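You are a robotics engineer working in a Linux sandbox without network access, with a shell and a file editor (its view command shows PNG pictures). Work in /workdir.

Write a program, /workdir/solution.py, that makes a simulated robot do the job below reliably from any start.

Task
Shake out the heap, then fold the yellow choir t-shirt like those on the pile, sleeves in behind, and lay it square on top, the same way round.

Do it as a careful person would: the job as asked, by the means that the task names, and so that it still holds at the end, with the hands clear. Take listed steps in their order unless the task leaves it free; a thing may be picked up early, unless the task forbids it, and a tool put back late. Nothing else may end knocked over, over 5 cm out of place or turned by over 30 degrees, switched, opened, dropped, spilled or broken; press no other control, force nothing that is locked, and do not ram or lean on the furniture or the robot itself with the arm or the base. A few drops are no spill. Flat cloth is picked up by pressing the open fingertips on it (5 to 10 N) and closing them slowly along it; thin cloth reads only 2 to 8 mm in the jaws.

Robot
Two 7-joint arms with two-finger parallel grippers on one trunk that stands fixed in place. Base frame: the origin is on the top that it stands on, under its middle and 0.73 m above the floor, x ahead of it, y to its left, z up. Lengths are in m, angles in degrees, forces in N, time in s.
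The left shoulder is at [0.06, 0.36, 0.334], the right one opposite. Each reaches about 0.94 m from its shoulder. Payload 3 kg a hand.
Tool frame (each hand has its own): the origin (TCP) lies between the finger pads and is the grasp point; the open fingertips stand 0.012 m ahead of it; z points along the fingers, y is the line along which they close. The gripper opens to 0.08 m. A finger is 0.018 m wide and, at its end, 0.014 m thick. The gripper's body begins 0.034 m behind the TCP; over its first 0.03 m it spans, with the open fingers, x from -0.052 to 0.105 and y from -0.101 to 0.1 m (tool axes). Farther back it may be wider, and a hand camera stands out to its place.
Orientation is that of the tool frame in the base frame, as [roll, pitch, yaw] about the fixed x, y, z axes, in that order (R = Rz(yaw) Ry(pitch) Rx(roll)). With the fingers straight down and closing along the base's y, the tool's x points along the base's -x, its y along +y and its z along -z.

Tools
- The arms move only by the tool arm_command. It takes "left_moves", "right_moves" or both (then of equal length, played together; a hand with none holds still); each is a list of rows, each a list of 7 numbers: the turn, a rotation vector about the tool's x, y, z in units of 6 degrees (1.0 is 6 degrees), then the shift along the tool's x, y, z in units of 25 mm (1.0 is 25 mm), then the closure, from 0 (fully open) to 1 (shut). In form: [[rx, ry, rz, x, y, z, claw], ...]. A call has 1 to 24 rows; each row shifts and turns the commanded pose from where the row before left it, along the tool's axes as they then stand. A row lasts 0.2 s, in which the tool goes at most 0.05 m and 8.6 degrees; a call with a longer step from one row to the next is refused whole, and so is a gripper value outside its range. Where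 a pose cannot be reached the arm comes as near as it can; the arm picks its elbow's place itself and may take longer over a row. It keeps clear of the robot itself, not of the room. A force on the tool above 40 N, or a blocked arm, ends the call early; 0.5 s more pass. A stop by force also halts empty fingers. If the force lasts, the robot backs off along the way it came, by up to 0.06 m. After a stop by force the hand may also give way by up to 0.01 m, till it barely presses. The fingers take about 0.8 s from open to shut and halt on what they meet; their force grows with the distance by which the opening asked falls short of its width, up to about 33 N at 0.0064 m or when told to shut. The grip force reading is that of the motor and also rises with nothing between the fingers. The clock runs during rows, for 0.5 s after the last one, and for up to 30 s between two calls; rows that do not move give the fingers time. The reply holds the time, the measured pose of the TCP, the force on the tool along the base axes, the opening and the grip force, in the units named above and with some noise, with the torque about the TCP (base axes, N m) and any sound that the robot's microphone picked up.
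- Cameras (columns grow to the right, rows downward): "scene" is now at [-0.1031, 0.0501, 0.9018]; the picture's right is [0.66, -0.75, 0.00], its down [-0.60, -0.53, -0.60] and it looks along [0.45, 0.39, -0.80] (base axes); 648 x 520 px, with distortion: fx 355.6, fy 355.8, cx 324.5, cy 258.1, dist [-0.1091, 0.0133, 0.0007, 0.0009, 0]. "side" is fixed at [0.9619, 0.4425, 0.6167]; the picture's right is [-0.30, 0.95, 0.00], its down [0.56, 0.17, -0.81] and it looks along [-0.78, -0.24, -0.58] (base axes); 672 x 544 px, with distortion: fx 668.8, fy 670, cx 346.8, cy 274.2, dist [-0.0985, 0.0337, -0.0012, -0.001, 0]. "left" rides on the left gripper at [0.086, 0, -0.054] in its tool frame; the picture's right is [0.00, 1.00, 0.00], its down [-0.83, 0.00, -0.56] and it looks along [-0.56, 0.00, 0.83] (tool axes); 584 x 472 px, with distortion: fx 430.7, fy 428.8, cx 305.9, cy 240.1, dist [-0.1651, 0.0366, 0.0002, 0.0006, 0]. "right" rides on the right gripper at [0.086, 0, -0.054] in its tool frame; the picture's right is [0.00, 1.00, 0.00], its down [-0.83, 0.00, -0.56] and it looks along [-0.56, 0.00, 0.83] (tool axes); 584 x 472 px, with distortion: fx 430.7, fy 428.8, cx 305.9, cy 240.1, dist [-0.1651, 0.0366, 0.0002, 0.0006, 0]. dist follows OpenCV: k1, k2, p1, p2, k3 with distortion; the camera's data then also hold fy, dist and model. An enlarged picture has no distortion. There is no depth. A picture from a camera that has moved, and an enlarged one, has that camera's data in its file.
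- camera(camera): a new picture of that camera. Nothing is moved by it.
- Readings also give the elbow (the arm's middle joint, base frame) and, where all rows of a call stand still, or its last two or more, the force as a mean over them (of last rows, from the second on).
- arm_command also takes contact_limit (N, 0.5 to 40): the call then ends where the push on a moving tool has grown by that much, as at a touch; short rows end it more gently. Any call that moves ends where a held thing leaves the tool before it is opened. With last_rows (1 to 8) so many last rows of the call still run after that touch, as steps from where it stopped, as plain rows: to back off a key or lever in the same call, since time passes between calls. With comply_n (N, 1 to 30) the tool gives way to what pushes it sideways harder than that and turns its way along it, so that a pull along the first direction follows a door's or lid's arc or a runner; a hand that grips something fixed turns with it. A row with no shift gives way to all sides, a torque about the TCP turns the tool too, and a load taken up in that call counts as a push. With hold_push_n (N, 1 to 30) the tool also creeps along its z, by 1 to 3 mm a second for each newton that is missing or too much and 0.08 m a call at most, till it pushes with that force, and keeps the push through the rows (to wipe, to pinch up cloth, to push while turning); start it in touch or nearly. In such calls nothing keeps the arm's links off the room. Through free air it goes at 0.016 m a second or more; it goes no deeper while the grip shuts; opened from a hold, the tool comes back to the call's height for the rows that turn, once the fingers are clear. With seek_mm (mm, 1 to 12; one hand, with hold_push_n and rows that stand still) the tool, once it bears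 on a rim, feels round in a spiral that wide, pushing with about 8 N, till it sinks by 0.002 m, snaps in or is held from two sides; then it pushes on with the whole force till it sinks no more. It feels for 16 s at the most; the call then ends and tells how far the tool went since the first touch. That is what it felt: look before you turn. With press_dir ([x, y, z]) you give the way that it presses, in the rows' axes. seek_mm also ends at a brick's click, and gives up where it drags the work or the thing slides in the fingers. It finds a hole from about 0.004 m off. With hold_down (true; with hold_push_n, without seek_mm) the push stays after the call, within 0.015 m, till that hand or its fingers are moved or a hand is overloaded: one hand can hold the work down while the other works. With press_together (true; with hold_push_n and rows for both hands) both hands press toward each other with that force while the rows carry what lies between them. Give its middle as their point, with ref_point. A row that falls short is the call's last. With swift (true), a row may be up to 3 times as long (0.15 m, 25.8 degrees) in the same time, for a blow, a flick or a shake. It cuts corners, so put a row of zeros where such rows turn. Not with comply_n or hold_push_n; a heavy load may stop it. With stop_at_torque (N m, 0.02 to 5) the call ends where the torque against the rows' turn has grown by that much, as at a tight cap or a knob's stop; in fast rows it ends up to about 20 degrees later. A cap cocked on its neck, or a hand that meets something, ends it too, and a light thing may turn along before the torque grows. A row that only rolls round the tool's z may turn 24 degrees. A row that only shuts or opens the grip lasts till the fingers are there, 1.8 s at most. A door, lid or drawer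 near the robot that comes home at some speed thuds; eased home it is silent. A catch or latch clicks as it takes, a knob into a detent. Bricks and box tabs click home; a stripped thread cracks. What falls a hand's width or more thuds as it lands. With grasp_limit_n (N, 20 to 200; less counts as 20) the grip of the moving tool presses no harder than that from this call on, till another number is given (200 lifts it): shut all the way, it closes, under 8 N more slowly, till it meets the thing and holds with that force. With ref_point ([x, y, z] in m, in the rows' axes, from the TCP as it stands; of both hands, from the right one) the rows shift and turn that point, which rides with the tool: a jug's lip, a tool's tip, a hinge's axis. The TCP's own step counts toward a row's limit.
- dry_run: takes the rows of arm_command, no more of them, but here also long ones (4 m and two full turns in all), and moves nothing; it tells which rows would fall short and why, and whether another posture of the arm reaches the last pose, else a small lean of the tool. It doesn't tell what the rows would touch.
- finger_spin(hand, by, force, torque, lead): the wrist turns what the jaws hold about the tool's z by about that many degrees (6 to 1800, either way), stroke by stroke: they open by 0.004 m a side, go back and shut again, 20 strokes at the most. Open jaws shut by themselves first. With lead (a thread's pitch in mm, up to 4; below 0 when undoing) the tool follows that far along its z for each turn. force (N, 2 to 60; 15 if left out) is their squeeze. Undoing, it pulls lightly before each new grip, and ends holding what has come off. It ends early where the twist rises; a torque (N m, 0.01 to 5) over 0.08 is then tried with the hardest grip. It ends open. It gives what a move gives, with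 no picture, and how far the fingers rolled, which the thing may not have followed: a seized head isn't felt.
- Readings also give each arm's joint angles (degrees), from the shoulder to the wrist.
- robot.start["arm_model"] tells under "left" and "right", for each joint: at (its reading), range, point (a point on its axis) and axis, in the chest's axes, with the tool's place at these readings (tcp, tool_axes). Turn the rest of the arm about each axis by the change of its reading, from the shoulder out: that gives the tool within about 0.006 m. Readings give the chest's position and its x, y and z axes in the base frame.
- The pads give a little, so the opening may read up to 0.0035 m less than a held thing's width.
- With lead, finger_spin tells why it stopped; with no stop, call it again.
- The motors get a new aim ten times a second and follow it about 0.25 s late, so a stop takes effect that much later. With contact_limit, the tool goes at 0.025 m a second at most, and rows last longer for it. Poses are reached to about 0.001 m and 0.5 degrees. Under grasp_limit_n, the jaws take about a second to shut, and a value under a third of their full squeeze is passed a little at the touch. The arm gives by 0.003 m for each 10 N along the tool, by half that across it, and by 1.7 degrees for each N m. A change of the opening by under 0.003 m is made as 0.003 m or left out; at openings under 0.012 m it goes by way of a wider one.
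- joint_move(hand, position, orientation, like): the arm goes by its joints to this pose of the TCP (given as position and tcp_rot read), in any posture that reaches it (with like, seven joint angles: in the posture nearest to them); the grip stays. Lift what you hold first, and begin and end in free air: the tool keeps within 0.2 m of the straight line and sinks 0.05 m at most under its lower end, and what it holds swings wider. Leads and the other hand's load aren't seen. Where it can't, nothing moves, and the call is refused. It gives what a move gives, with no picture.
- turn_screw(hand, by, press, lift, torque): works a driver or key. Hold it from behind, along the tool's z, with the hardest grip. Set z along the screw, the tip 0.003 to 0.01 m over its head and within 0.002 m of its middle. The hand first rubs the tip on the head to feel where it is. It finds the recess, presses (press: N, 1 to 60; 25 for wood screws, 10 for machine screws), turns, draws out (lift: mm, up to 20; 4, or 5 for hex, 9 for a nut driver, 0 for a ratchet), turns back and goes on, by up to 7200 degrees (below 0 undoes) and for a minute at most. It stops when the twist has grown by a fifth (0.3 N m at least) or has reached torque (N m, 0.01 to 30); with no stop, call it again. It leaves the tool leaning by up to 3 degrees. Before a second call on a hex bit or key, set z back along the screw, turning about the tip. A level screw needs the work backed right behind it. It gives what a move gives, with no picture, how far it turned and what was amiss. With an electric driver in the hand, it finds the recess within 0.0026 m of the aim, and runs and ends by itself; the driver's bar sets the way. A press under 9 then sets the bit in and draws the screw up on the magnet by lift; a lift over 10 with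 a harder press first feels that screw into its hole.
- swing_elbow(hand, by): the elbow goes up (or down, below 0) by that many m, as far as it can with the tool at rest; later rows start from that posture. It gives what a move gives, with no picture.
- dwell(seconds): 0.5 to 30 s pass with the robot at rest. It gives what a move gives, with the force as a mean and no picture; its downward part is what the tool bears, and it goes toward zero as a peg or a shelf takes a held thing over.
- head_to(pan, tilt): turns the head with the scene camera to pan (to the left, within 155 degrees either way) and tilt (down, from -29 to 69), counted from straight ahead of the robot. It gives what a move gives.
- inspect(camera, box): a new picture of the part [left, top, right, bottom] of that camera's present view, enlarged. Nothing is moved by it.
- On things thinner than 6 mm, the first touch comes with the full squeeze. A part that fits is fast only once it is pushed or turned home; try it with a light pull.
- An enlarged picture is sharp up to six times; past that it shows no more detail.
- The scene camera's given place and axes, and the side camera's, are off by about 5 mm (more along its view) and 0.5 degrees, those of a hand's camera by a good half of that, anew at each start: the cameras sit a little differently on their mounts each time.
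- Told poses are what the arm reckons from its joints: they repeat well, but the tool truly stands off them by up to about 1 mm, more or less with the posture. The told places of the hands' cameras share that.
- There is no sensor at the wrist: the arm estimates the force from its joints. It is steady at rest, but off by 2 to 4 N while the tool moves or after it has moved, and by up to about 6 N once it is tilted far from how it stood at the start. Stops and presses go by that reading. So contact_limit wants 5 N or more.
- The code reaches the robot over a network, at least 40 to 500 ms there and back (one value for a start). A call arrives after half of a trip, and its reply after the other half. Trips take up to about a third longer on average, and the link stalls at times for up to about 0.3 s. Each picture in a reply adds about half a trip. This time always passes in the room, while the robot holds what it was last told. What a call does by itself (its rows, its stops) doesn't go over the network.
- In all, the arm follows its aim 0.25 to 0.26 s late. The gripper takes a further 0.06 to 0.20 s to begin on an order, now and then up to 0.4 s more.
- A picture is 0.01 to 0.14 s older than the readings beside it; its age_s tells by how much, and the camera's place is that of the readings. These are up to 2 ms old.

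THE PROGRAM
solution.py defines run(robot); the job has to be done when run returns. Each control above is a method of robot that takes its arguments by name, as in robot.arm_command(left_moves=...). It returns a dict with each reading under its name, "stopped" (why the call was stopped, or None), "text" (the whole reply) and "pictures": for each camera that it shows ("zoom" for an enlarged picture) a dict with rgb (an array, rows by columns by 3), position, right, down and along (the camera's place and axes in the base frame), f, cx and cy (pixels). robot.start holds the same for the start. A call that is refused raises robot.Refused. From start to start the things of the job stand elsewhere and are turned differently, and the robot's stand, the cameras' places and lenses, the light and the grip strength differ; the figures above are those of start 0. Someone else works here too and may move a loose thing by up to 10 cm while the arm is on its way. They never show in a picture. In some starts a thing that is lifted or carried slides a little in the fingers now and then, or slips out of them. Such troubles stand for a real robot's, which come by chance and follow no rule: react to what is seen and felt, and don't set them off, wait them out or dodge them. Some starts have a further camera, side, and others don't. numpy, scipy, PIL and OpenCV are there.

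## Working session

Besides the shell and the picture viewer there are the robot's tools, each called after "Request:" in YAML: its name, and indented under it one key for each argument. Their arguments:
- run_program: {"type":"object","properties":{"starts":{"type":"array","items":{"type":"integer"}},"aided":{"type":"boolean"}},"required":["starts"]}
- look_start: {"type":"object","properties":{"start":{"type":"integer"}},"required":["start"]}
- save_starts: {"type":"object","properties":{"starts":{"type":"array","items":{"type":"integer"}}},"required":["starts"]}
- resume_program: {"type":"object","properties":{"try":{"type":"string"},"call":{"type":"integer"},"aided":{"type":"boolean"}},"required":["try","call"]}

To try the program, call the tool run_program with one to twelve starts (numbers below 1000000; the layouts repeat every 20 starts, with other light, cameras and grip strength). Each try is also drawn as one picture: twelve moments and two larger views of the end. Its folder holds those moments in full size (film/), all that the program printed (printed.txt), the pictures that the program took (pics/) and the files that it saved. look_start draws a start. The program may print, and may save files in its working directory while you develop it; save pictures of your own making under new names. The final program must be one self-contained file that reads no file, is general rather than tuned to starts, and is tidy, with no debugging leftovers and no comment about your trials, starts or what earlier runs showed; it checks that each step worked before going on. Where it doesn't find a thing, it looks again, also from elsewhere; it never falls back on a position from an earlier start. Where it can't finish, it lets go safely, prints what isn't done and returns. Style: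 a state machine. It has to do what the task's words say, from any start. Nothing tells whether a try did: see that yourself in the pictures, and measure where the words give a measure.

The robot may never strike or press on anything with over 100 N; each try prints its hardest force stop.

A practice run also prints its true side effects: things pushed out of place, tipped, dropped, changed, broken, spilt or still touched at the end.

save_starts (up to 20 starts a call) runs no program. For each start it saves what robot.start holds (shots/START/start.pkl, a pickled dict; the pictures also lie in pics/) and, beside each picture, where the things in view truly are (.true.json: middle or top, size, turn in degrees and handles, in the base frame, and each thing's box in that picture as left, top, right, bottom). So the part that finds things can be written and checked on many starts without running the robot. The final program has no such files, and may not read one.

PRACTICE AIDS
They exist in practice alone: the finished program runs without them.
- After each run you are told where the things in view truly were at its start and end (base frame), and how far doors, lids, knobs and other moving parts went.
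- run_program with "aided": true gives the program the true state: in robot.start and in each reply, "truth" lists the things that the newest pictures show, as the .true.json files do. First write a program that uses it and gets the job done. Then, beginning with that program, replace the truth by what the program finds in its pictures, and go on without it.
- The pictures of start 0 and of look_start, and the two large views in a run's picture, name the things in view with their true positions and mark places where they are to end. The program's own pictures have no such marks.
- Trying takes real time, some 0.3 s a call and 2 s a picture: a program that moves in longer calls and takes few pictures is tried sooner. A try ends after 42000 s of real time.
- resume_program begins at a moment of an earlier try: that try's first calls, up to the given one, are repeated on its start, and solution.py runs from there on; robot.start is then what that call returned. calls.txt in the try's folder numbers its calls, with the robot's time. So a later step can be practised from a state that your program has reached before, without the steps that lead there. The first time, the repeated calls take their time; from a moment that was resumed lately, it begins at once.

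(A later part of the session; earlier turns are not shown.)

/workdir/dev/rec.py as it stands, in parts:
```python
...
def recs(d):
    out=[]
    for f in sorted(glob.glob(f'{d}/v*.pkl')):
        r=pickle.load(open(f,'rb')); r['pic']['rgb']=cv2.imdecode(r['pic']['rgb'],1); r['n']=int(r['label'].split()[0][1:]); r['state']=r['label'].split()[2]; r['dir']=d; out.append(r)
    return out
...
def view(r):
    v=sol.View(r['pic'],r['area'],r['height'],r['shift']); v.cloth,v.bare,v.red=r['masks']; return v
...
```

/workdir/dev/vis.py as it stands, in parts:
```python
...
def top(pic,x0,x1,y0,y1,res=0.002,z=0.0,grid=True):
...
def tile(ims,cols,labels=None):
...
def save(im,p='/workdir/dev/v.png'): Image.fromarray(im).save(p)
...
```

```bash
cd /workdir; sed -n 420,1100p dev/sol.py
```

```text
        paths = {hand: [self.spot[hand]] for hand in ways}
        for k in range(max(map(len, ways.values()))):
            goals = {hand: paths[hand][-1]._replace(**(way[k] if k < len(way) else {}))
                     for hand, way in ways.items()}
            count = 1
            while True:
                legs = {hand: between(paths[hand][-1], goals[hand], count) for hand in ways}
                rows = np.vstack([rows_through(hand, leg) for hand, leg in legs.items()])
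                excess = max(norm(rows[:, :3]).max() * 6 / pace.turn,
                             norm(rows[:, 3:6]).max() * 0.025 / pace.step)
                if excess <= 1:
                    break
                count = max(count + 1, int(count * excess))
            for hand, leg in legs.items():
                paths[hand] += leg[1:]
        if pace.step > STEADY.step:
            options["swift"] = True
        self.play({hand: path[1:] for hand, path in paths.items()}, **options)

    def jiggle(self, gaps, **options):
        """Sets each hand's gaps row by row; a slight rocking keeps the rows at their pace."""
        paths = {}
        for hand, steps in gaps.items():
            spot = self.spot[hand]
            rock = np.r_[Frame((0, 0), spot.yaw).along, 0] * 0.0012
            paths[hand] = [spot._replace(point=spot.point + rock * ((k + 1) % 2), gap=gap)
                           for k, gap in enumerate(steps)]
        self.play(paths, **options)

    def shake(self, times):
        dips = [0.09, 0.09, 0, 0] * times
        self.play({hand: [self.spot[hand]._replace(point=self.point(hand) - [0, 0, dip])
                          for dip in dips] for hand in self.holding}, swift=True)

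    def let_go(self, hands, gap=0.035):
        self.holding -= set(hands)
        self.jiggle({hand: [max(gap, self.spot[hand].gap)] * 2 for hand in hands})

    def transfer(self, hand, changes, twist=0.0):
        """Takes an empty hand somewhere by its joints, which keeps its elbow off the furniture."""
        goal = self.spot[hand]._replace(**changes)
        try:
            self.reading = self.robot.joint_move(
                hand=hand, position=goal.point.tolist(), like=posture(hand, goal, twist),
                orientation=rotations(hand, [goal])[0].as_euler("xyz", degrees=True).tolist())
            self.spot[hand] = self.measured(hand, goal.gap)
        except self.robot.Refused:
            pass
        if norm(self.point(hand) - goal.point) > 0.01:
            self.move(**{hand: [changes]})

    def untwist(self, hand, twist):
        if abs(self.reading[f"{hand}_joint angles"][2] - twist) > 22:
            self.transfer(hand, {}, twist)

    def park(self, hands=HANDS):
        """Takes empty hands up and out of the way."""
        rest = {LEFT: to((0.44, 0.27), 0.28, yaw=-90, lean=(0, 0)),
                RIGHT: to((0.42, -0.55), 0.25, yaw=90, lean=(0, 0))}
        hands = [hand for hand in hands if norm(self.point(hand) - rest[hand]["point"]) > 0.02]
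        low = {hand: [to(self.point(hand), 0.17, lean=(0, 0))] for hand in hands
               if self.point(hand)[2] < 0.145}
        if low:
            self.move(BRISK, **low)
        for hand in hands:
            self.transfer(hand, rest[hand], REST_TWIST[hand])


# ---------------------------------------------------------------- the job


class Pinch(NamedTuple):
    """Where and how to pinch; `inward` is the way to move on after a miss."""
    place: np.ndarray
    yaw: float
    inward: np.ndarray
    gap: float = 0.034
    layers: int = 1
    lean: tuple = (0.0, 0.0)
    twist: float = 0.0
    corner: bool = False


def closing_along(direction, near):
    return wrapped(heading(direction) - 90, near, 180)


def corner_pinch(hand, tip, inward):
    """Near the shoulder the wrist has to lean outward, so the fingers close across that way."""
    out = tip - SHOULDER_OF[hand]
    twist = min(0.55 * heading(out), 28) if hand == RIGHT else 0.0
    if norm(out) < 0.29:
        return Pinch(tip + 0.013 * inward, heading(out), inward, twist=twist, corner=True)
    return Pinch(tip + 0.009 * inward, closing_along(inward, 0.75 * YAW_MIDDLE[hand]), inward,
                 twist=twist, corner=True)


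class Job:
    """The state machine: each state is a method that returns the next one, or None at the end."""

    def __init__(self, robot):
        self.robot = robot
        self.arms = Arms(robot)
        self.head = None
        self.errors = []  # of the scene camera on the table, as the hands' cameras saw them
        self.shift = np.zeros(2)
        self.view = None
        self.pile = None
        self.table_edge = None
        self.shirt = None
        self.holds = {}  # (u, v) of each hand's hold
        self.print_up = False
        self.sleeves_behind = False  # no sleeve can have come to lie on the print
        self.relays = 0
        self.done = False

    def run(self):
        state, deadline = self.survey, self.arms.reading["time_s"] + TIME_LIMIT
        troubles = 0
        while state and self.arms.reading["time_s"] < deadline and troubles < 25:
            try:
                state = self.step(state)
            except (Trouble, self.robot.Refused) as trouble:
                print(f"{state.__name__}: {trouble}")
                state, troubles = self.recover, troubles + 1
        if not self.done:
            self.give_up()

    def step(self, state):
        return state()

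    # ---- looking

    def picture(self, camera):
        return self.robot.camera(camera=camera)["pictures"][camera]

    def turn_head(self, pan, tilt):
        if self.head != (pan, tilt):
            self.robot.head_to(pan=pan, tilt=tilt)
            self.head = (pan, tilt)

    def look(self, height=0.003):
        """Views the work area; tells whether the shirt is in it."""
        self.turn_head(*WORK_HEAD)
        picture = self.robot.inspect(camera="scene", box=WORK_BOX)["pictures"]["zoom"]
        self.view = View(picture, WORK_AREA, height, self.shift)
        columns = self.view.bare.any(0)
        ends = self.view.points[-1 - self.view.bare[::-1].argmax(0), 0, 0][columns]
        if len(ends) > 100:
            self.table_edge = float(np.percentile(ends, 80))
        self.view.bare |= (self.view.points[..., 0] > self.table_edge - 0.006) & ~self.view.cloth
        self.view.leave_out(self.pile, (0.018, 0.04))
        return self.view.keep_largest()

    def search_views(self):
        """Pictures of the whole table from ever other places."""
        for pan, place in ((40, (0.42, 0.62)), (40, (0.52, 0.0)), (0, (0.44, 0.3)), (-40, None)):
            if place:
                self.arms.transfer(LEFT, to(place, 0.33, yaw=-45, lean=(0, 0)))
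            self.turn_head(pan, 54)
            yield self.picture("scene")

    def close_up(self, hand, place, half, height=0.003):
        return View(self.picture(hand), (place - half, place + half), height)

    def look_at_pile(self, height):
        """Views the pile from above with the left hand's camera."""
        over = self.pile.origin + (0.04, -0.05)
        self.arms.transfer(LEFT, to(over, 0.30, yaw=-90, lean=(0, -28)))
        return self.close_up(LEFT, self.pile.origin, 0.26, height)

    def flat_frame(self):
        """Where the shirt is laid out: between the robot, the pile and the table's edge."""
        corners = self.pile.at(PILE_HALF * [(-1, -1), (-1, 1)])
        top = min(0.03, corners[:, 1].min() - 0.045)
        return Frame((self.table_edge - 0.212 - 0.21 * top, top), -78)

    def on_table(self, place, inward):
        """The place, moved inward until it is clear of the table's edge."""
        over = place[0] - (self.table_edge - 0.018)
        return place + inward * max(over, 0) / max(-inward[0], 0.5)

    # ---- pinching

    def pinch(self, **pinches):
        """Takes up flat cloth with one hand or both; a hand that misses tries again wider."""
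        arms = self.arms
        arms.move(SWIFT, **{hand: [to(p.place, max(arms.point(hand)[2], HOVER_Z) * 0.3 + 0.7 * HOVER_Z,
                                      yaw=p.yaw, lean=p.lean, gap=p.gap), to(p.place, HOVER_Z)]
                            for hand, p in pinches.items()})
        for hand, p in pinches.items():
            arms.untwist(hand, p.twist)
        pinches = self.aimed(pinches)
        for _ in range(3):
            with suppress(Overload):
                self.press_and_close(pinches)
                arms.holding |= {hand for hand, p in pinches.items()
                                 if arms.gap(hand) > (p.layers - 0.6) * LAYER}
            pinches = {hand: p._replace(place=p.place + 0.006 * p.inward,
                                        gap=min(p.gap + 0.014, 0.07))
                       for hand, p in pinches.items() if hand not in arms.holding}
            if not pinches:
                return
            arms.move(**{hand: [to(arms.point(hand), 0.03), to(gap=p.gap), to(p.place, 0.04)]
                         for hand, p in pinches.items()})
        raise Trouble("the fingers found no hold")

    def aimed(self, pinches):
        """The pinches, checked by what the hands' cameras see; those at a corner are corrected."""
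        aimed = {}
        for hand, p in pinches.items():
            close_up = self.close_up(hand, p.place, 0.064, self.view.height)
            close_up.forget(close_up.points[..., 0] > self.table_edge - 0.008)
            free = p.corner and p.place[0] < self.table_edge - 0.03
            shift, agreement = self.view.offset_to(close_up, 0.034 if free else 0.004)
            if agreement < 0.75:
                raise Trouble("the shirt is no longer where it was seen")
            if free:
                self.errors.append(self.view.shift + shift)
                self.shift = np.median(self.errors, 0)
            aimed[hand] = p._replace(place=p.place + shift * free)
        return aimed

    def press_and_close(self, pinches):
        ways = {}
        for hand, p in pinches.items():
            lean = levelled(hand, p.place, p.yaw, p.lean)
            tilt = norm(lean + bow(hand, np.r_[p.place, 0]))
            z = TOUCH_Z + 0.007 * np.sin(np.radians(tilt)) + 0.001 * (p.layers - 1)
            ways[hand] = [to(p.place, 0.036, gap=p.gap, lean=lean), to(p.place, z + 0.004),
                          to(p.place, z)]
        self.arms.move(**ways)
        rows = int(np.ceil(max(p.gap for p in pinches.values()) / 0.009))
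        shares = np.r_[1, 1, np.linspace(1, 0, rows + 1), 0, 0]
        self.arms.jiggle({hand: p.gap * shares for hand, p in pinches.items()}, hold_push_n=7)

    # ---- states

    def survey(self):
        """Finds the pile and which way round it lies."""
        for picture in self.first_views():
            view = View(picture, WHOLE_TABLE, PILE_TOP - 0.006)
            fits = [find_pile(view, view.points[piece].mean(0), 0, 180, 0.06)
                    for piece in pieces(view.cloth, 0.015)[:2]]
            pile, seen = max(fits, key=lambda fit: fit[1], default=(None, 0))
            notes = print_place(view, pile, PILE_HALF) if seen > 0.55 else None
            if notes is not None:
                self.pile = pile if notes[1] > 0 else Frame(pile.origin, pile.angle + 180)
                self.view = View(picture, WHOLE_TABLE, 0.03)
                self.view.leave_out(self.pile, (0.025, 0.025))
                return self.take_heap if self.view.keep_largest() else self.search
        print("Not done: no pile of folded shirts was found.")
        return None

    def first_views(self):
        if "scene" in self.robot.start["pictures"]:
            yield self.robot.start["pictures"]["scene"]
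        self.arms.park([RIGHT, LEFT])
        yield from self.search_views()

    def search(self):
        """Looks all over the table for the shirt; where there is none, it lies on the pile."""
        self.arms.park()
        for picture in self.search_views():
            self.view = View(picture, WHOLE_TABLE, 0.02)
            self.view.leave_out(self.pile, (0.025, 0.025))
            if self.view.keep_largest():
                return self.take_heap
        return self.check

    def take_heap(self):
        """The left hand takes the heap by its top, or a flat heap by what it feels."""
        arms = self.arms
        place = self.view.points[self.view.cloth].mean(0)
        arms.park([RIGHT])
        self.turn_head(*WORK_HEAD)
        for _ in range(3):
            yaw = wrapped(heading(place - SHOULDER_OF[LEFT]) - 60)
            arms.move(SWIFT, left=[to(place, 0.21, yaw=yaw, gap=0.056,
                                      lean=25 * Frame((0, 0), yaw).along)])
            view = self.close_up(LEFT, place, 0.24, 0.03)
            view.leave_out(self.pile, (0.025, 0.025))
            if not view.keep_largest():
                return self.search
            depth = cv2.distanceTransform(view.cloth.astype(np.uint8), cv2.DIST_L2, 3)
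            place, earlier = view.points[np.unravel_index(depth.argmax(), depth.shape)], place
            if norm(place - earlier) < 0.06:
                break
        arms.move(BRISK, left=[to(place, 0.12, lean=levelled(LEFT, place, yaw))])
        for z in (0.056, TOUCH_Z) if view.area < 0.04 else (TOUCH_Z,):
            if self.grab(place, z):
                arms.move(BRISK, left=[to(place, 0.36)])
                return self.hang
        raise Trouble("the heap was missed")

    def grab(self, place, z):
        """Sinks the open left hand to a height, or till it meets something, and shuts it."""
        arms = self.arms
        arms.move(left=[to(place, max(z, 0.056), gap=0.056)])
        if z < 0.056:
            arms.move(left=[to(place, z - 0.005)], contact_limit=8)
        arms.jiggle({LEFT: np.r_[np.linspace(0.045, 0, 5), 0]})
        arms.move(left=[to(place, arms.point(LEFT)[2] + 0.04)])
        if arms.gap(LEFT) > 0.4 * LAYER:
            arms.holding.add(LEFT)
        return LEFT in arms.holding

    def hang(self):
        """Shakes the shirt from one hand and draws it onto the table, its lowest corner trailing."""
        arms = self.arms
        hand, = arms.holding
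        self.sleeves_behind = False
        self.turn_head(*WORK_HEAD)
        top = np.array([0.41, -0.05, 0.60])
        arms.move(BRISK, **{hand: [to(top, top[2], yaw=YAW_MIDDLE[hand], lean=(0, 0))]})
        arms.shake(2)
        length = self.hanging_length(top)
        if hand == RIGHT and length > 0.38:
            arms.move(right=[to(top, length + 0.02), to((top[0], -0.09 - length), 0.12)])
            return self.take_second_corner
        run = min(0.27, length - 0.04)
        end = top[:2] - (0, run + 0.02)
        arms.move(**{hand: [to(top, length + 0.02), to(end, length - run), to(end, 0.07)]})
        arms.let_go([hand])
        arms.park([hand])
        if not self.look():
            return self.search
        self.pinch(right=corner_pinch(RIGHT, *self.view.tip(np.array([0, 1.0]))))
        return self.hang

    def hanging_length(self, top):
        drops, sides = np.meshgrid(np.arange(0, 0.54, CELL), np.arange(-0.16, 0.12, CELL),
                                   indexing="ij")
        cloth, _, _ = classify(self.picture("scene"), top + np.dstack([0 * drops, sides, -drops]))
        found = pieces(morph(cloth, cv2.MORPH_CLOSE, 9), 0.003)
        return float(np.clip(drops[found[0]].max(), 0.2, 0.5)) if found else 0.35

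    def take_second_corner(self):
        if not self.look():
            raise Trouble("the trailing shirt is not to be seen")
        self.pinch(left=corner_pinch(LEFT, *self.view.tip(np.array([0, 1.0]))))
        return self.spread

    def spread(self):
        """Shakes the shirt between two opposite corners and draws it in over the table's edge."""
        arms = self.arms
        half = min(norm(arms.point(LEFT) - arms.point(RIGHT)) + 0.015, 0.47) / 2
        edge, middle = self.table_edge, -0.18

        def both(*way):
            return {hand: [to((x, middle + side * width), z, yaw=YAW_MIDDLE[hand], lean=(0, 0))
                           for x, z, width in way] for hand, side in zip(HANDS, (1, -1))}

        arms.move(BRISK, **both((0.5, 0.42, half - 0.02), (edge + 0.055, 0.42, half)))
        arms.shake(1)
        way = both((edge + 0.075, 0.13, half), (edge - 0.095, 0.09, half))
        arms.move(left=way[LEFT] + [to((0.22, middle + half - 0.07), 0.06)],
                  right=way[RIGHT] + [to((0.36, middle - half - 0.04), 0.07)])
        arms.let_go([LEFT])
        arms.park([LEFT])
        return self.take_shoulder

    def take_shoulder(self):
        """If the right hand holds a hem corner, the left one takes the shoulder of the same side."""
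        arms = self.arms
        if not self.look():
            raise Trouble("the spread shirt is not to be seen")
        self.fit_shirt()
        held = self.shirt.local(arms.point(RIGHT))
        if norm(held - HEM_HOLD) > 0.11 or self.seen(0.04, 0.18, -0.01, 0.08, band=0.014) < 0.35:
            arms.let_go([RIGHT])
            return self.take_hem
        pinch = self.shoulder_pinch()
        span = norm(np.r_[pinch.place, TOUCH_Z] - arms.point(RIGHT))
        self.holds = {LEFT: SHOULDER_HOLD,
                      RIGHT: np.array([HEM_HOLD[0], SHOULDER_HOLD[1] + min(span, 0.38)])}
        self.pinch(left=pinch)
        self.relays = 0
        return self.lay

    def fit_shirt(self):
        view = self.view
        self.shirt = view.fit(SHIRT, view.points[view.cloth].mean(0), 0, 180, 0.12)
        chest = Frame(self.shirt.at((0, 0.14)), self.shirt.angle)
        self.print_up = print_place(view, chest, (0.08, 0.06)) is not None

    def seen(self, u0, u1, v0, v1, outline=SHIRT, band=0.009):
        """How well the cloth's edge follows a stretch of the outline."""
        u, v = outline.rim.T
        stretch = (u >= u0) & (u <= u1) & (v >= v0) & (v <= v1)
        return float(self.view.match(outline, self.shirt, band)[stretch].mean())

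    def shoulder_pinch(self):
        shirt = self.shirt
        outward = unit(np.array([0.47, -0.88]) @ shirt.axes)
        place = self.view.edge(shirt.at(SHOULDER_HOLD), outward) - 0.01 * outward
        return Pinch(self.on_table(place, -shirt.across), closing_along(shirt.across, -90), -outward)

    def take_hem(self):
        """The right hand takes what is most like a hem corner."""
        view, shirt = self.view, self.shirt
        cloth = view.points[view.cloth]
        options = []
        for side in (-1, 1):
            corner = shirt.at((side * SIDE_U, HEM_V))
            outward = unit(np.array([side, 1]) @ shirt.axes)
            nearest = cloth[np.argmin(norm(cloth - corner))]
            tip, inward = view.tip(outward, nearest)
            if norm(tip - SHOULDER_OF[RIGHT]) > 0.25 and norm(tip - self.arms.point(RIGHT)[:2]) > 0.1:
                options.append((norm(tip - corner), tip, inward))
        miss, tip, inward = min(options, key=lambda option: option[0], default=(1, None, None))
        if miss > 0.08:
            tip, inward = view.tip(unit(cloth.mean(0) - self.arms.point(RIGHT)[:2]))
        self.arms.move(right=[to(self.arms.point(RIGHT), max(self.arms.point(RIGHT)[2], 0.15))])
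        self.pinch(right=corner_pinch(RIGHT, self.on_table(tip, inward), inward))
        return self.hang

    def lay(self):
        """Shakes the shirt by one side and lays it print up: outward, or inward, which turns it."""
        arms, flat = self.arms, self.flat_frame()

        def both(*way):
            return {hand: [to(flat.at((u + (u_hold - SHOULDER_HOLD[0]) * sign, v_hold)),
                              z + (u_hold - SHOULDER_HOLD[0]) * (z > 0.1),
                              yaw=flat.angle + 90 + YAW_MIDDLE[hand], lean=(0, 0)) for u, z in way]
                    for hand, (u_hold, v_hold) in self.holds.items()}

        sign = 1 if self.print_up else -1
        arms.move(BRISK, **both((0.06, 0.44)))
        arms.shake(1)
        if self.print_up:
            arms.move(**both((-0.205, 0.40), (-0.19, 0.30), (-0.02, 0.17), (0.128, 0.028)))
        else:
            arms.move(**both((0.25, 0.42), (0.27, 0.14), (0.14, 0.08), (-0.1, 0.04)))
        arms.let_go(HANDS)
        self.sleeves_behind = self.print_up
        return self.assess

    def assess(self):
        """Looks at the shirt on the table and chooses how to go on."""
        self.arms.park()
        if not self.look():
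            return self.search
        if self.view.area < 0.055:
            return self.take_heap
        self.fit_shirt()
        shirt, flat = self.shirt, self.flat_frame()
        placed = (abs(wrapped(shirt.angle - flat.angle)) < 25
                  and norm(shirt.at((0, 0.22)) - flat.at((0, 0.22))) < 0.08)
        if placed and self.print_up and self.sleeves_behind and self.lies_flat():
            return self.halve
        takeable = self.seen(0.04, 0.135, -0.01, 0.06) > 0.5 and self.seen(0.0, 0.2, 0.3, 0.5, band=0.035) > 0.5
        if placed and takeable and self.relays < 3:
            return self.take_side
        return self.take_hem

    def lies_flat(self):
        view, shirt = self.view, self.shirt
        body = SHIRT.inside[np.abs(SHIRT.inside[:, 0] + 0.012) < 0.12]
        body = body[SHIRT.depth(body) > 0.012]
        return (view.read(view.bare, shirt.at(body)).sum() <= 2
                and self.seen(-0.1, 0.1, -0.01, 0.06) > 0.6
                and self.seen(-0.1, 0.1, 0.4, 0.5, band=0.02) > 0.6)

    def take_side(self):
        """Takes the flat shirt again by its far shoulder and hem corner."""
        shirt = self.shirt
        self.relays += 1
        outward = unit(shirt.across + shirt.along)
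        tip, _ = self.view.tip(outward, shirt.at(HEM_HOLD), 0.08)
        hem = Pinch(self.on_table(tip - 0.014 * outward, -shirt.across),
                    closing_along(shirt.across, 90), -outward)
        shoulder = self.shoulder_pinch()
        self.holds = {LEFT: shirt.local(shoulder.place), RIGHT: shirt.local(hem.place)}
        self.arms.transfer(RIGHT, to(hem.place, HOVER_Z, yaw=hem.yaw))
        self.pinch(left=shoulder, right=hem)
        return self.lay

    def halve(self):
        """Lifts the shirt by the middle of its sides and lays it down with its lower half behind."""
        arms, view, shirt = self.arms, self.view, self.shirt
        hem = np.mean([shirt.local(view.edge(shirt.at((u, HEM_V)), shirt.along))[1]
                       for u in (-0.1, -0.05, 0.0)])
        fold = (hem + 0.022) / 2
        pinches = {}
        for hand, side, yaw, slant in ((LEFT, 1, -180, 18), (RIGHT, -1, 0, 5)):
            outward = side * shirt.across
            place = view.edge(shirt.at((side * SIDE_U, fold)), outward) - 0.011 * outward
            pinches[hand] = Pinch(self.on_table(place, -outward), closing_along(shirt.along, yaw),
                                  -outward, lean=slant * shirt.across)
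        self.pinch(**pinches)
        start = {hand: arms.point(hand)[:2] for hand in HANDS}
        half, middle = norm(start[LEFT] - start[RIGHT]) / 2, (start[LEFT] + start[RIGHT]) / 2
        end = np.array([self.table_edge - 0.05, min(-0.095, self.flat_frame().origin[1] - 0.135)])

        def both(*way):
            return {hand: [to(Frame(centre, angle).at((side * half, 0)), z, yaw=angle - side * 90,
                              lean=pinches[hand].lean * angle / shirt.angle)
                           for centre, angle, z in way] for hand, side in zip(HANDS, (1, -1))}

        back = end - (0.22, 0)
        turn = [(middle + (back - middle) * k ** 2, shirt.angle * (1 - k), 0.25)
                for k in np.linspace(0, 1, 5)]
        arms.move(**both(*turn, (end - (0.21, 0), 0, 0.215), (end - (0.12, 0), 0, 0.15),
                         (end, 0, 0.028)))
        arms.let_go(HANDS)
        self.shirt = Frame(end - (fold, 0), 0)
        return self.take_fold

    def take_fold(self):
        """Measures the pile, and pinches all layers at both ends of the side fold."""
        arms = self.arms
        arms.park()
        pile, seen = find_pile(self.look_at_pile(PILE_TOP - 0.008), self.pile.origin,
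                               self.pile.angle, 45, 0.12)
        if seen < 0.6:
            return self.survey
        self.pile = pile
        if not self.look(0.007):
            return self.search
        fold = self.fit_halved()
        view, shirt = self.view, self.shirt
        hem = shirt.local(view.edge(shirt.at((-0.1, 0.025)), -shirt.along))[1]
        if self.seen(-0.08, 0.08, -0.01, 0.03, HALVED) < 0.4 or abs(fold - FOLD_V) > 0.022:
            return self.take_heap
        self.holds = {LEFT: np.array([-FOLD_U, fold - 0.013]),
                      RIGHT: np.array([-FOLD_U, np.clip(hem + 0.02, 0.036, 0.06)])}
        self.pinch(left=Pinch(shirt.at(self.holds[LEFT]), shirt.angle - 180, np.zeros(2), 0.056, 2,
                              24 * shirt.along),
                   right=Pinch(shirt.at(self.holds[RIGHT]), shirt.angle + 180, shirt.along, 0.05, 4))
        self.holds = {hand: hold - (0, fold / 2) for hand, hold in self.holds.items()}
        return self.stack

    def fit_halved(self):
        """Finds the halved shirt by its collar, print and fold; tells how long it is."""
        view = self.view
        shirt = view.fit(HALVED, self.shirt.at(HALVED.middle), 0, 20, 0.11)
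        notes = print_place(view, Frame(shirt.at((0, 0.15)), shirt.angle), (0.08, 0.06))
        if notes is None:
            raise Trouble("the print does not show")
        middle = notes[0] / 2
        collar, fold = (np.mean([shirt.local(view.edge(shirt.at((middle + u, v)), way * shirt.along))[1]
                                 for u in (-0.048, 0.048)]) for v, way in ((0, -1), (FOLD_V, 1)))
        self.shirt = Frame(shirt.at((middle, collar)), shirt.angle)
        return fold - collar

    def stack(self):
        """Lays the hanging shirt on the pile in an S, which folds both its sides behind."""
        arms, pile = self.arms, self.pile

        def both(*way):
            ways = {LEFT: [], RIGHT: []}
            for u, z in way:
                share = np.interp(u, [-0.066, 0.095], [0, 1])
                leans = {LEFT: (26 + 3 * share, 10 * share),
                         RIGHT: (-14 + 10 * share, -8 - 18 * share)}
                for hand, side in zip(HANDS, (-1, 1)):
                    ways[hand].append(to(pile.at((u, self.holds[hand][1])), PILE_TOP + z,
                                         yaw=pile.angle + side * 180, lean=leans[hand]))
            return ways

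        arms.move(**{hand: [to(arms.point(hand), 0.38)] for hand in HANDS})
        arms.move(**both((-0.13, 0.33)))
        arms.move(SLOW, **both((-0.075, 0.23), (-0.01, 0.14), (0.04, 0.15), (0.098, 0.2)))
        arms.move(SLOW, **both((0.065, 0.135), (0.005, 0.088), (-0.066, 0.028)))
        arms.let_go(HANDS)
        arms.move(**both((-0.08, 0.1)))
        return self.check

    def check(self):
        """Sees whether the shirt lies square on the pile, print up; else takes it off again."""
        self.arms.park()
        view = self.look_at_pile(PILE_TOP + 0.005)
        view.keep_largest()
        over = np.abs(self.pile.local(view.points[view.cloth])) - PILE_HALF
        out = (over.max(1) > 0.018).sum() * CELL ** 2
        notes = print_place(view, self.pile, PILE_HALF)
        if out < 0.0001 and notes is not None and norm(notes - (0, 0.042)) < 0.025:
            self.arms.park([LEFT])
            self.done = True
            print("Done: the shirt lies folded on the pile.")
            return None
        self.arms.move(BRISK, left=[to(self.pile.origin + (0.03, -0.02), 0.14, yaw=-90, lean=(0, 0))])
        if not self.grab(self.arms.point(LEFT)[:2], PILE_TOP):
            raise Trouble("the badly laid shirt was missed")
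        self.arms.move(BRISK, left=[to((0.41, 0.12), 0.4)])
        return self.hang

    def recover(self):
        """Goes on with the one hand that still carries the shirt, or puts it down and looks anew."""
        arms = self.arms
        if self.pile is None:
            return self.survey
        high = [hand for hand in HANDS if hand in arms.holding and arms.point(hand)[2] > 0.1]
        free = [hand for hand in HANDS if hand not in high[-1:]]
        arms.let_go(free)
        if not high:
            return self.assess
        arms.park(free)
        return self.hang

    def give_up(self):
        print("Not done: the shirt does not lie folded on the pile.")
        try:
            self.arms.let_go([hand for hand in HANDS if hand not in sorted(self.arms.holding)[:1]])
            for hand in list(self.arms.holding):
                self.arms.park([other for other in HANDS if other != hand])
                self.arms.move(**{hand: [to((0.38, -0.15), 0.5, lean=(0, 0)), to((0.38, -0.15), 0.08)]})
                self.arms.let_go([hand])
            self.arms.park()
        except (Trouble, self.robot.Refused) as trouble:
            print(f"The hands could not be cleared: {trouble}")


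def run(robot):
    Job(robot).run()
```

```bash
cd /workdir; cat dev/spr.py; cat dev/rec.py; cat dev/wrap.py; cat dev/build.sh; cat dev/extra.py; cat dev/res.py; cat dev/lg.sh
```

```text
import sys; sys.path.insert(0,'/workdir/dev')
from rec import *
from vis import top,tile,save
ims=[];labs=[]
px=lambda p:(int((0.12-p[1])/0.0018),int((0.6-p[0])/0.0018))
for d in [x for a in sys.argv[1:] for x in sorted(glob.glob(f'/workdir/runs/{a}_start*'))]:
    C=pickle.load(open(d+'/calls.pkl','rb'))
    for r in recs(d):
        if r['state']=='take_shoulder' and r['area'][0][0]==0.06:
            v=view(r); im=top(r['pic'],0.1,0.6,-0.55,0.12,res=0.0018,z=0.003,grid=False)
            R=np.array([c for c in C if c[0]==r['n']][0][3]['right_position'])
            P=v.points[v.cloth]; dist=np.hypot(sol.norm(P-R[:2]),R[2]-0.012); ang=np.degrees(np.arctan2(P[:,0]-R[0],P[:,1]-R[1]))
            L=P[np.argmax(P@[-0.6,0.8])]; n=sol.unit(L-R[:2]); n=np.array([n[1],-n[0]]); k=np.argmax((P-R[:2])@n); far=P[k]
            ring=np.abs(dist-0.385)<0.003; sh=P[ring][np.argmax(ang[ring])] if ring.any() else L
            f=v.fit(sol.SHIRT,P.mean(0),0,180,0.12); m=v.match(sol.SHIRT,f).mean()
            cv2.polylines(im,[np.array([px(p) for p in f.at(sol.SHIRT.ring)])],True,(0,255,255),1)
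            cv2.circle(im,px(sh),5,(255,0,0),2); cv2.circle(im,px(far),4,(255,255,255),1)
            T=r['truth']
            if T:
                for j,p in enumerate(T['own_corners']+[T['neck']]): cv2.putText(im,'HhSsN'[j],(px(p)[0]-4,px(p)[1]+4),0,0.5,(255,0,255),2)
            ims.append(im); labs.append(d.split('_start')[1]+' '+r['label'][:4]+f' far{dist[k]*1000:.0f} h{(far-R[:2])@n*1000:.0f} a{v.area*1000:.0f} m{m:.2f}')
save(tile(ims,5,labs))
import sys,glob,pickle,cv2,numpy as np; sys.path.insert(0,'/workdir/dev')
from kbot import loadsol
sol=loadsol()
def recs(d):
    out=[]
    for f in sorted(glob.glob(f'{d}/v*.pkl')):
        r=pickle.load(open(f,'rb')); r['pic']['rgb']=cv2.imdecode(r['pic']['rgb'],1); r['n']=int(r['label'].split()[0][1:]); r['state']=r['label'].split()[2]; r['dir']=d; out.append(r)
    return out
def get(run,start,n): return [r for r in recs(f'/workdir/runs/{run:03d}_start{start}') if r['n']==n][0]
def view(r):
    v=sol.View(r['pic'],r['area'],r['height'],r['shift']); v.cloth,v.bare,v.red=r['masks']; return v
def ortho(r,frame,u=(-0.28,0.28),v=(-0.04,0.5),px=0.001,h=None):
    U,V=np.meshgrid(np.arange(*u,px),np.arange(*v,px)); P=frame.at(np.dstack([U,V]))-r['shift']
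    img=cv2.remap(r['pic']['rgb'],*sol.project(r['pic'],np.dstack([P,np.full(U.shape,r['height'] if h is None else h)])),cv2.INTER_CUBIC)[...,::-1].copy()
    return img,lambda p:np.round((np.asarray(p)-[u[0],v[0]])/px).astype(np.int32)


# ================================================================ development wrapper
import time as _time, pickle as _pickle
_Q, _LOG, _VIEWS, _T0 = [], [], [], _time.time()
def _fmt(v):
    if isinstance(v, (np.ndarray, np.floating, float)): return str(np.round(v, 3).tolist())
    return str(v)
def log(*a):
    _LOG.append(" ".join(map(_fmt, a))); open("log.txt", "w").write("\n".join(_LOG) + "\n")
class Proxy:
    def __init__(s, r): s.r, s.start, s.Refused, s.n, s.t, s.truth = r, r.start, r.Refused, 0, r.start["time_s"], None
    def __getattr__(s, name):
        def call(**k):
            rep = getattr(s.r, name)(**k); s.n += 1; s.t = rep.get("time_s", s.t)
            T = rep.get("truth") or []; T = T if isinstance(T, list) else T["things"]
            T = [t for t in T if t["name"].startswith("yellow")]
            if name in ("camera", "inspect"): s.truth = T[0] if T else None
            _Q.append((s.n, name, k, {a: b for a, b in rep.items() if a not in ("pictures", "truth")})); _pickle.dump(_Q, open("calls.pkl", "wb"))
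            if name in ("arm_command", "joint_move", "swing_elbow"):
                hs = [h for h in HANDS if h + "_moves" in k or k.get("hand") == h]
                odd = [l[:170] for l in rep["text"].split("\n") if any(w in l for w in ("reach", "stopped", "leant", "thud", "touch", "slid"))]
                log(f"  #{s.n} t={s.t:.1f} r={_time.time()-_T0:.0f}", name[0], *[f"| {h[0]}{len(k.get(h+'_moves',''))} {np.round(rep[h+'_position'],3).tolist()} F{rep[h+'_contact_force']} g{rep[h+'_finger_gap']*1000:.1f} e{rep[h+'_elbow'][0]:.2f},{rep[h+'_elbow'][1]:.2f} q3={rep[h+'_joint angles'][2]:.0f}" for h in hs], *odd)
            return rep
        return call
_init, _fit, _off = View.__init__, View.fit, View.offset_to
def _vinit(self, picture, area, height=0.003, shift=(0.0, 0.0)):
    _init(self, picture, area, height, shift)
    self.rec = dict(pic=picture, area=area, height=height, shift=np.array(shift), frames=[], marks=[], label=f"#{_P.n} {_P.t:.0f}s {_P.state}", truth=_P.truth, view=self)
    _VIEWS.append(self.rec)
def _vfit(self, outline, *a):
    f = _fit(self, outline, *a); self.rec["frames"].append(f.at(outline.ring)); log("    fit", f.origin, f.angle, "match", float(self.match(outline, f).mean())); return f
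def _voff(self, close, *k):
    r = _off(self, close, *k); log("    offset", r[0], "agree", r[1]); close.rec["marks"].append(close.points.mean((0, 1)) + r[0]); return r
View.__init__, View.fit, View.offset_to = _vinit, _vfit, _voff
_count = [0]
def _dump():
    while _VIEWS:
        r = _VIEWS.pop(0); v = r.pop("view"); r["masks"] = (v.cloth, v.bare, v.red); r["pic"] = dict(r["pic"]); r["pic"]["rgb"] = cv2.imencode(".jpg", r["pic"]["rgb"], [1, 96])[1]
        _pickle.dump(r, open(f"v{_count[0]:03d}.pkl", "wb")); _count[0] += 1
class DevJob(Job):
    def step(self, state):
        _P.state = state.__name__; log(f"== {state.__name__} after #{_P.n} t={_P.t:.1f} holding={sorted(self.arms.holding)}")
        if state.__name__ in STOP_AT: self.done = True; return None
        try: return state()
        except Exception as e:
            log("   TROUBLE", repr(e)); raise
        finally: _dump()
    def look(self, *a):
        r = super().look(*a); t = _P.truth
        log("    look", r, "area", float(self.view.area), "edge", self.table_edge, "shift", self.shift, *(("truth", t["own_corners"], "neck", t["neck"], "open", t["lies_open"]) if t else ())); return r
    def pinch(self, **p):
        for h, q in p.items(): log("    pinch", h, q.place, "yaw", float(q.yaw)); self.view.rec["marks"].append(q.place)
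        return super().pinch(**p)
    def hanging_length(self, top):
        r = super().hanging_length(top); t = _P.truth; log("    length", r, *((t["own_corners"],) if t else ())); return r
    def seen(self, *a, **k):
        r = super().seen(*a, **k); log("    seen", a[:4], r); return r
    def fit_shirt(self):
        super().fit_shirt(); log("    print_up", self.print_up, "red", int(self.view.red.sum()), "right at", self.shirt.local(self.arms.point(RIGHT)))
SNAP_IN, SNAP_ROWS, SNAP_CAMS, _snaps = (), 24, ("side",), [0]
_play = Arms.play
def snap(cams=None):
    for c in cams or SNAP_CAMS:
        try: rgb = _P.camera(camera=c)["pictures"][c]["rgb"]
        except _P.Refused: continue
        cv2.imwrite(f"s{_snaps[0]:03d}_{_P.n}_{_P.state}_{c}.jpg", rgb[..., ::-1]); _snaps[0] += 1
        if _P.truth: log("    truth", _P.truth["own_corners"], _P.truth["neck"], "centre", _P.truth["centre"], "top", _P.truth["top_z"], "corners", _P.truth["corners"])
def _splay(self, paths, **o):
    if _P.state not in SNAP_IN or not self.holding: return _play(self, paths, **o)
    n = len(next(iter(paths.values()))); k = int(np.ceil(n / np.ceil(n / SNAP_ROWS)))
    for i in range(0, n, k):
        _play(self, {h: p[i:i + k] for h, p in paths.items()}, **o); snap()
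Arms.play = _splay
STOP_AT = ()
TIME_LIMIT = 215.0
def run(robot):
    global _P
    _P = Proxy(robot); _P.state = "start"
    job = DevJob(_P); job.run(); log("END done", job.done, "t", _P.t, "real", _time.time() - _T0)
    return job
#!/bin/sh
cd /workdir; cat dev/sol.py dev/wrap.py "$@" > solution.py; python3 -c "import ast;ast.parse(open('/workdir/solution.py').read())"
SNAP_IN, SNAP_ROWS, STOP_AT = ("stack",), 12, ("recover", "take_heap", "take_hem", "take_side", "hang", "check")
def run(robot):
    job = resume(robot, "assess", (0.306, 0.203, 5.0), (-0.002, -0.001), sleeves_behind=True)
    arms, pile = job.arms, job.pile
    _P.state = "see"
    arms.park([RIGHT]); job.look_at_pile(0.06); snap(("side",)); _dump()
    for u, v in ((0.07, 0.07), (0.07, -0.055), (-0.075, 0.07)):
        p = pile.at((u, v)); yaw = pile.angle - 90
        arms.move(BRISK, left=[to(p, 0.115, yaw=yaw, gap=0.04, lean=levelled(LEFT, p, yaw))])
        arms.move(left=[to(p, 0.06)], contact_limit=8)
        arms.move(left=[to(p, 0.12)])
    job.look_at_pile(0.06); snap(("side",)); _dump()
    arms.park()
import os
def resume(robot, first, pile, shift, limit=90, **attrs):
    global _P, TIME_LIMIT
    TIME_LIMIT = limit
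    _P = Proxy(robot); _P.state = "start"
    job = DevJob(_P); job.pile = Frame(pile[:2], pile[2]); job.shift = np.array(shift); job.errors = [job.shift]; job.head = WORK_HEAD; job.table_edge = 0.545
    job.__dict__.update(attrs); job.survey = getattr(job, first); job.run(); log("END done", job.done, "t", _P.t, "real", _time.time() - _T0)
    return job
#!/bin/sh
grep -v "    truth" "$1/log.txt" | sed -E 's/ e-?[0-9.]+,-?[0-9.]+//g; s/ truth \[\[.*//' | cut -c1-${2:-200}
```

```bash
cd /workdir; sed -i "s/R=np.array(\[c for c in C if c\[0\]==r\['n'\]\]\[0\]\[3\]\['right_position'\])/R=np.array([c for c in C if c[0]<=r['n'] and 'right_position' in c[3]][-1][3]['right_position'])/" dev/spr.py; python3 dev/spr.py 013 && echo ok
```

```text
ok
```

View /workdir/dev/v.png

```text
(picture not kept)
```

```bash
cd /workdir; cat > dev/lays.py <<'E'
import sys; sys.path.insert(0,'/workdir/dev')
from rec import *
from vis import top,tile,save
state=sys.argv[1]; ims=[];labs=[]; res=0.0013
px=lambda p:(int((0.14-p[1])/res),int((0.62-p[0])/res))
for d in [x for a in sys.argv[2:] for x in sorted(glob.glob(f'/workdir/runs/{a}_start*' if '_' not in a else f'/workdir/runs/{a}'))]:
    for r in recs(d):
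        if r['state'] in state.split(',') and r['area'][0][0]==0.06:
            v=view(r); im=top(r['pic'],0.08,0.62,-0.53,0.14,res=res,z=0.003,grid=False)
            for f in r['frames']: cv2.polylines(im,[np.array([px(p-r['shift']) for p in f])],True,(0,255,255),1)
            for m in r['marks']: cv2.circle(im,px(m-r['shift']),4,(255,0,0),1)
            ims.append(im); labs.append(d.split('_start')[1]+' '+r['label']+f' a{v.area*1000:.0f}')
save(tile(ims,4,labs))
E
python3 dev/lays.py assess 013 016 017 && echo ok; cat dev/vis.py
```

```text
ok
import pickle, numpy as np, cv2, json, glob
from PIL import Image
def load(p):
    if p.endswith('.pkl'): return pickle.load(open(p,'rb'))['pic']
    d=json.load(open(p[:-4]+'.json')); d={k:(np.array(v) if isinstance(v,list) else v) for k,v in d.items()}
    d['rgb']=np.array(Image.open(p).convert('RGB')); return d
def project(pic,P):
    P=np.asarray(P,float)-pic['position']
    z=P@pic['along']; x=P@pic['right']/z; y=P@pic['down']/z
    if pic.get('dist') is not None:
        k1,k2,p1,p2,k3=pic['dist']; r2=x*x+y*y; s=1+k1*r2+k2*r2*r2+k3*r2**3
        x,y=x*s+2*p1*x*y+p2*(r2+2*x*x), y*s+p1*(r2+2*y*y)+2*p2*x*y
    return np.stack([pic['f']*x+pic['cx'],pic.get('fy',pic['f'])*y+pic['cy']],-1)
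def top(pic,x0,x1,y0,y1,res=0.002,z=0.0,grid=True):
    xs=np.arange(x1,x0,-res); ys=np.arange(y1,y0,-res)
    X,Y=np.meshgrid(xs,ys,indexing='ij')
    uv=project(pic,np.stack([X,Y,np.full_like(X,z)],-1)).astype(np.float32)
    im=cv2.remap(pic['rgb'],uv[...,0],uv[...,1],cv2.INTER_CUBIC)
    if grid:
        for x in np.arange(np.ceil(x0*10)/10,x1,0.1):
            r=int(round((x1-x)/res)); im[r:r+1,::4]=255; cv2.putText(im,f'{x:.1f}',(2,r-2),0,0.35,(255,255,255))
        for y in np.arange(np.ceil(y0*10)/10,y1,0.1):
            c=int(round((y1-y)/res)); im[::4,c:c+1]=255; cv2.putText(im,f'{y:.1f}',(c+2,10),0,0.35,(255,255,255))
    return im
def tile(ims,cols,labels=None):
    h=max(i.shape[0] for i in ims); w=max(i.shape[1] for i in ims)
    rows=(len(ims)+cols-1)//cols
    W=np.zeros((h*rows,w*cols,3),np.uint8)
    for k,i in enumerate(ims):
        i=np.ascontiguousarray(i if i.ndim==3 else np.stack([i]*3,-1))
        if labels: cv2.putText(i,str(labels[k]),(4,14),0,0.5,(255,60,60),1)
        W[(k//cols)*h:(k//cols)*h+i.shape[0],(k%cols)*w:(k%cols)*w+i.shape[1]]=i
    return W
def save(im,p='/workdir/dev/v.png'): Image.fromarray(im).save(p)
def shot(path,x0=0.06,x1=0.62,y0=-0.50,y1=0.10,res=0.001,z=0.003,grid=True):
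    D=pickle.load(open(path,'rb'))
    im=top(D['pic'],x0,x1,y0,y1,res=res,z=z,grid=grid)
    for T in [t for t in (D.get('truth') or []) if t['name'].startswith('yellow')]:
        for k,p in enumerate(T['own_corners']+[T['neck']]):
            c=(int((y1-p[1])/res),int((x1-p[0])/res)); cv2.circle(im,c,3,(255,0,255),1); cv2.putText(im,'HhSsN'[k],(c[0]+5,c[1]),0,0.5,(255,0,255),1)
    return im
```

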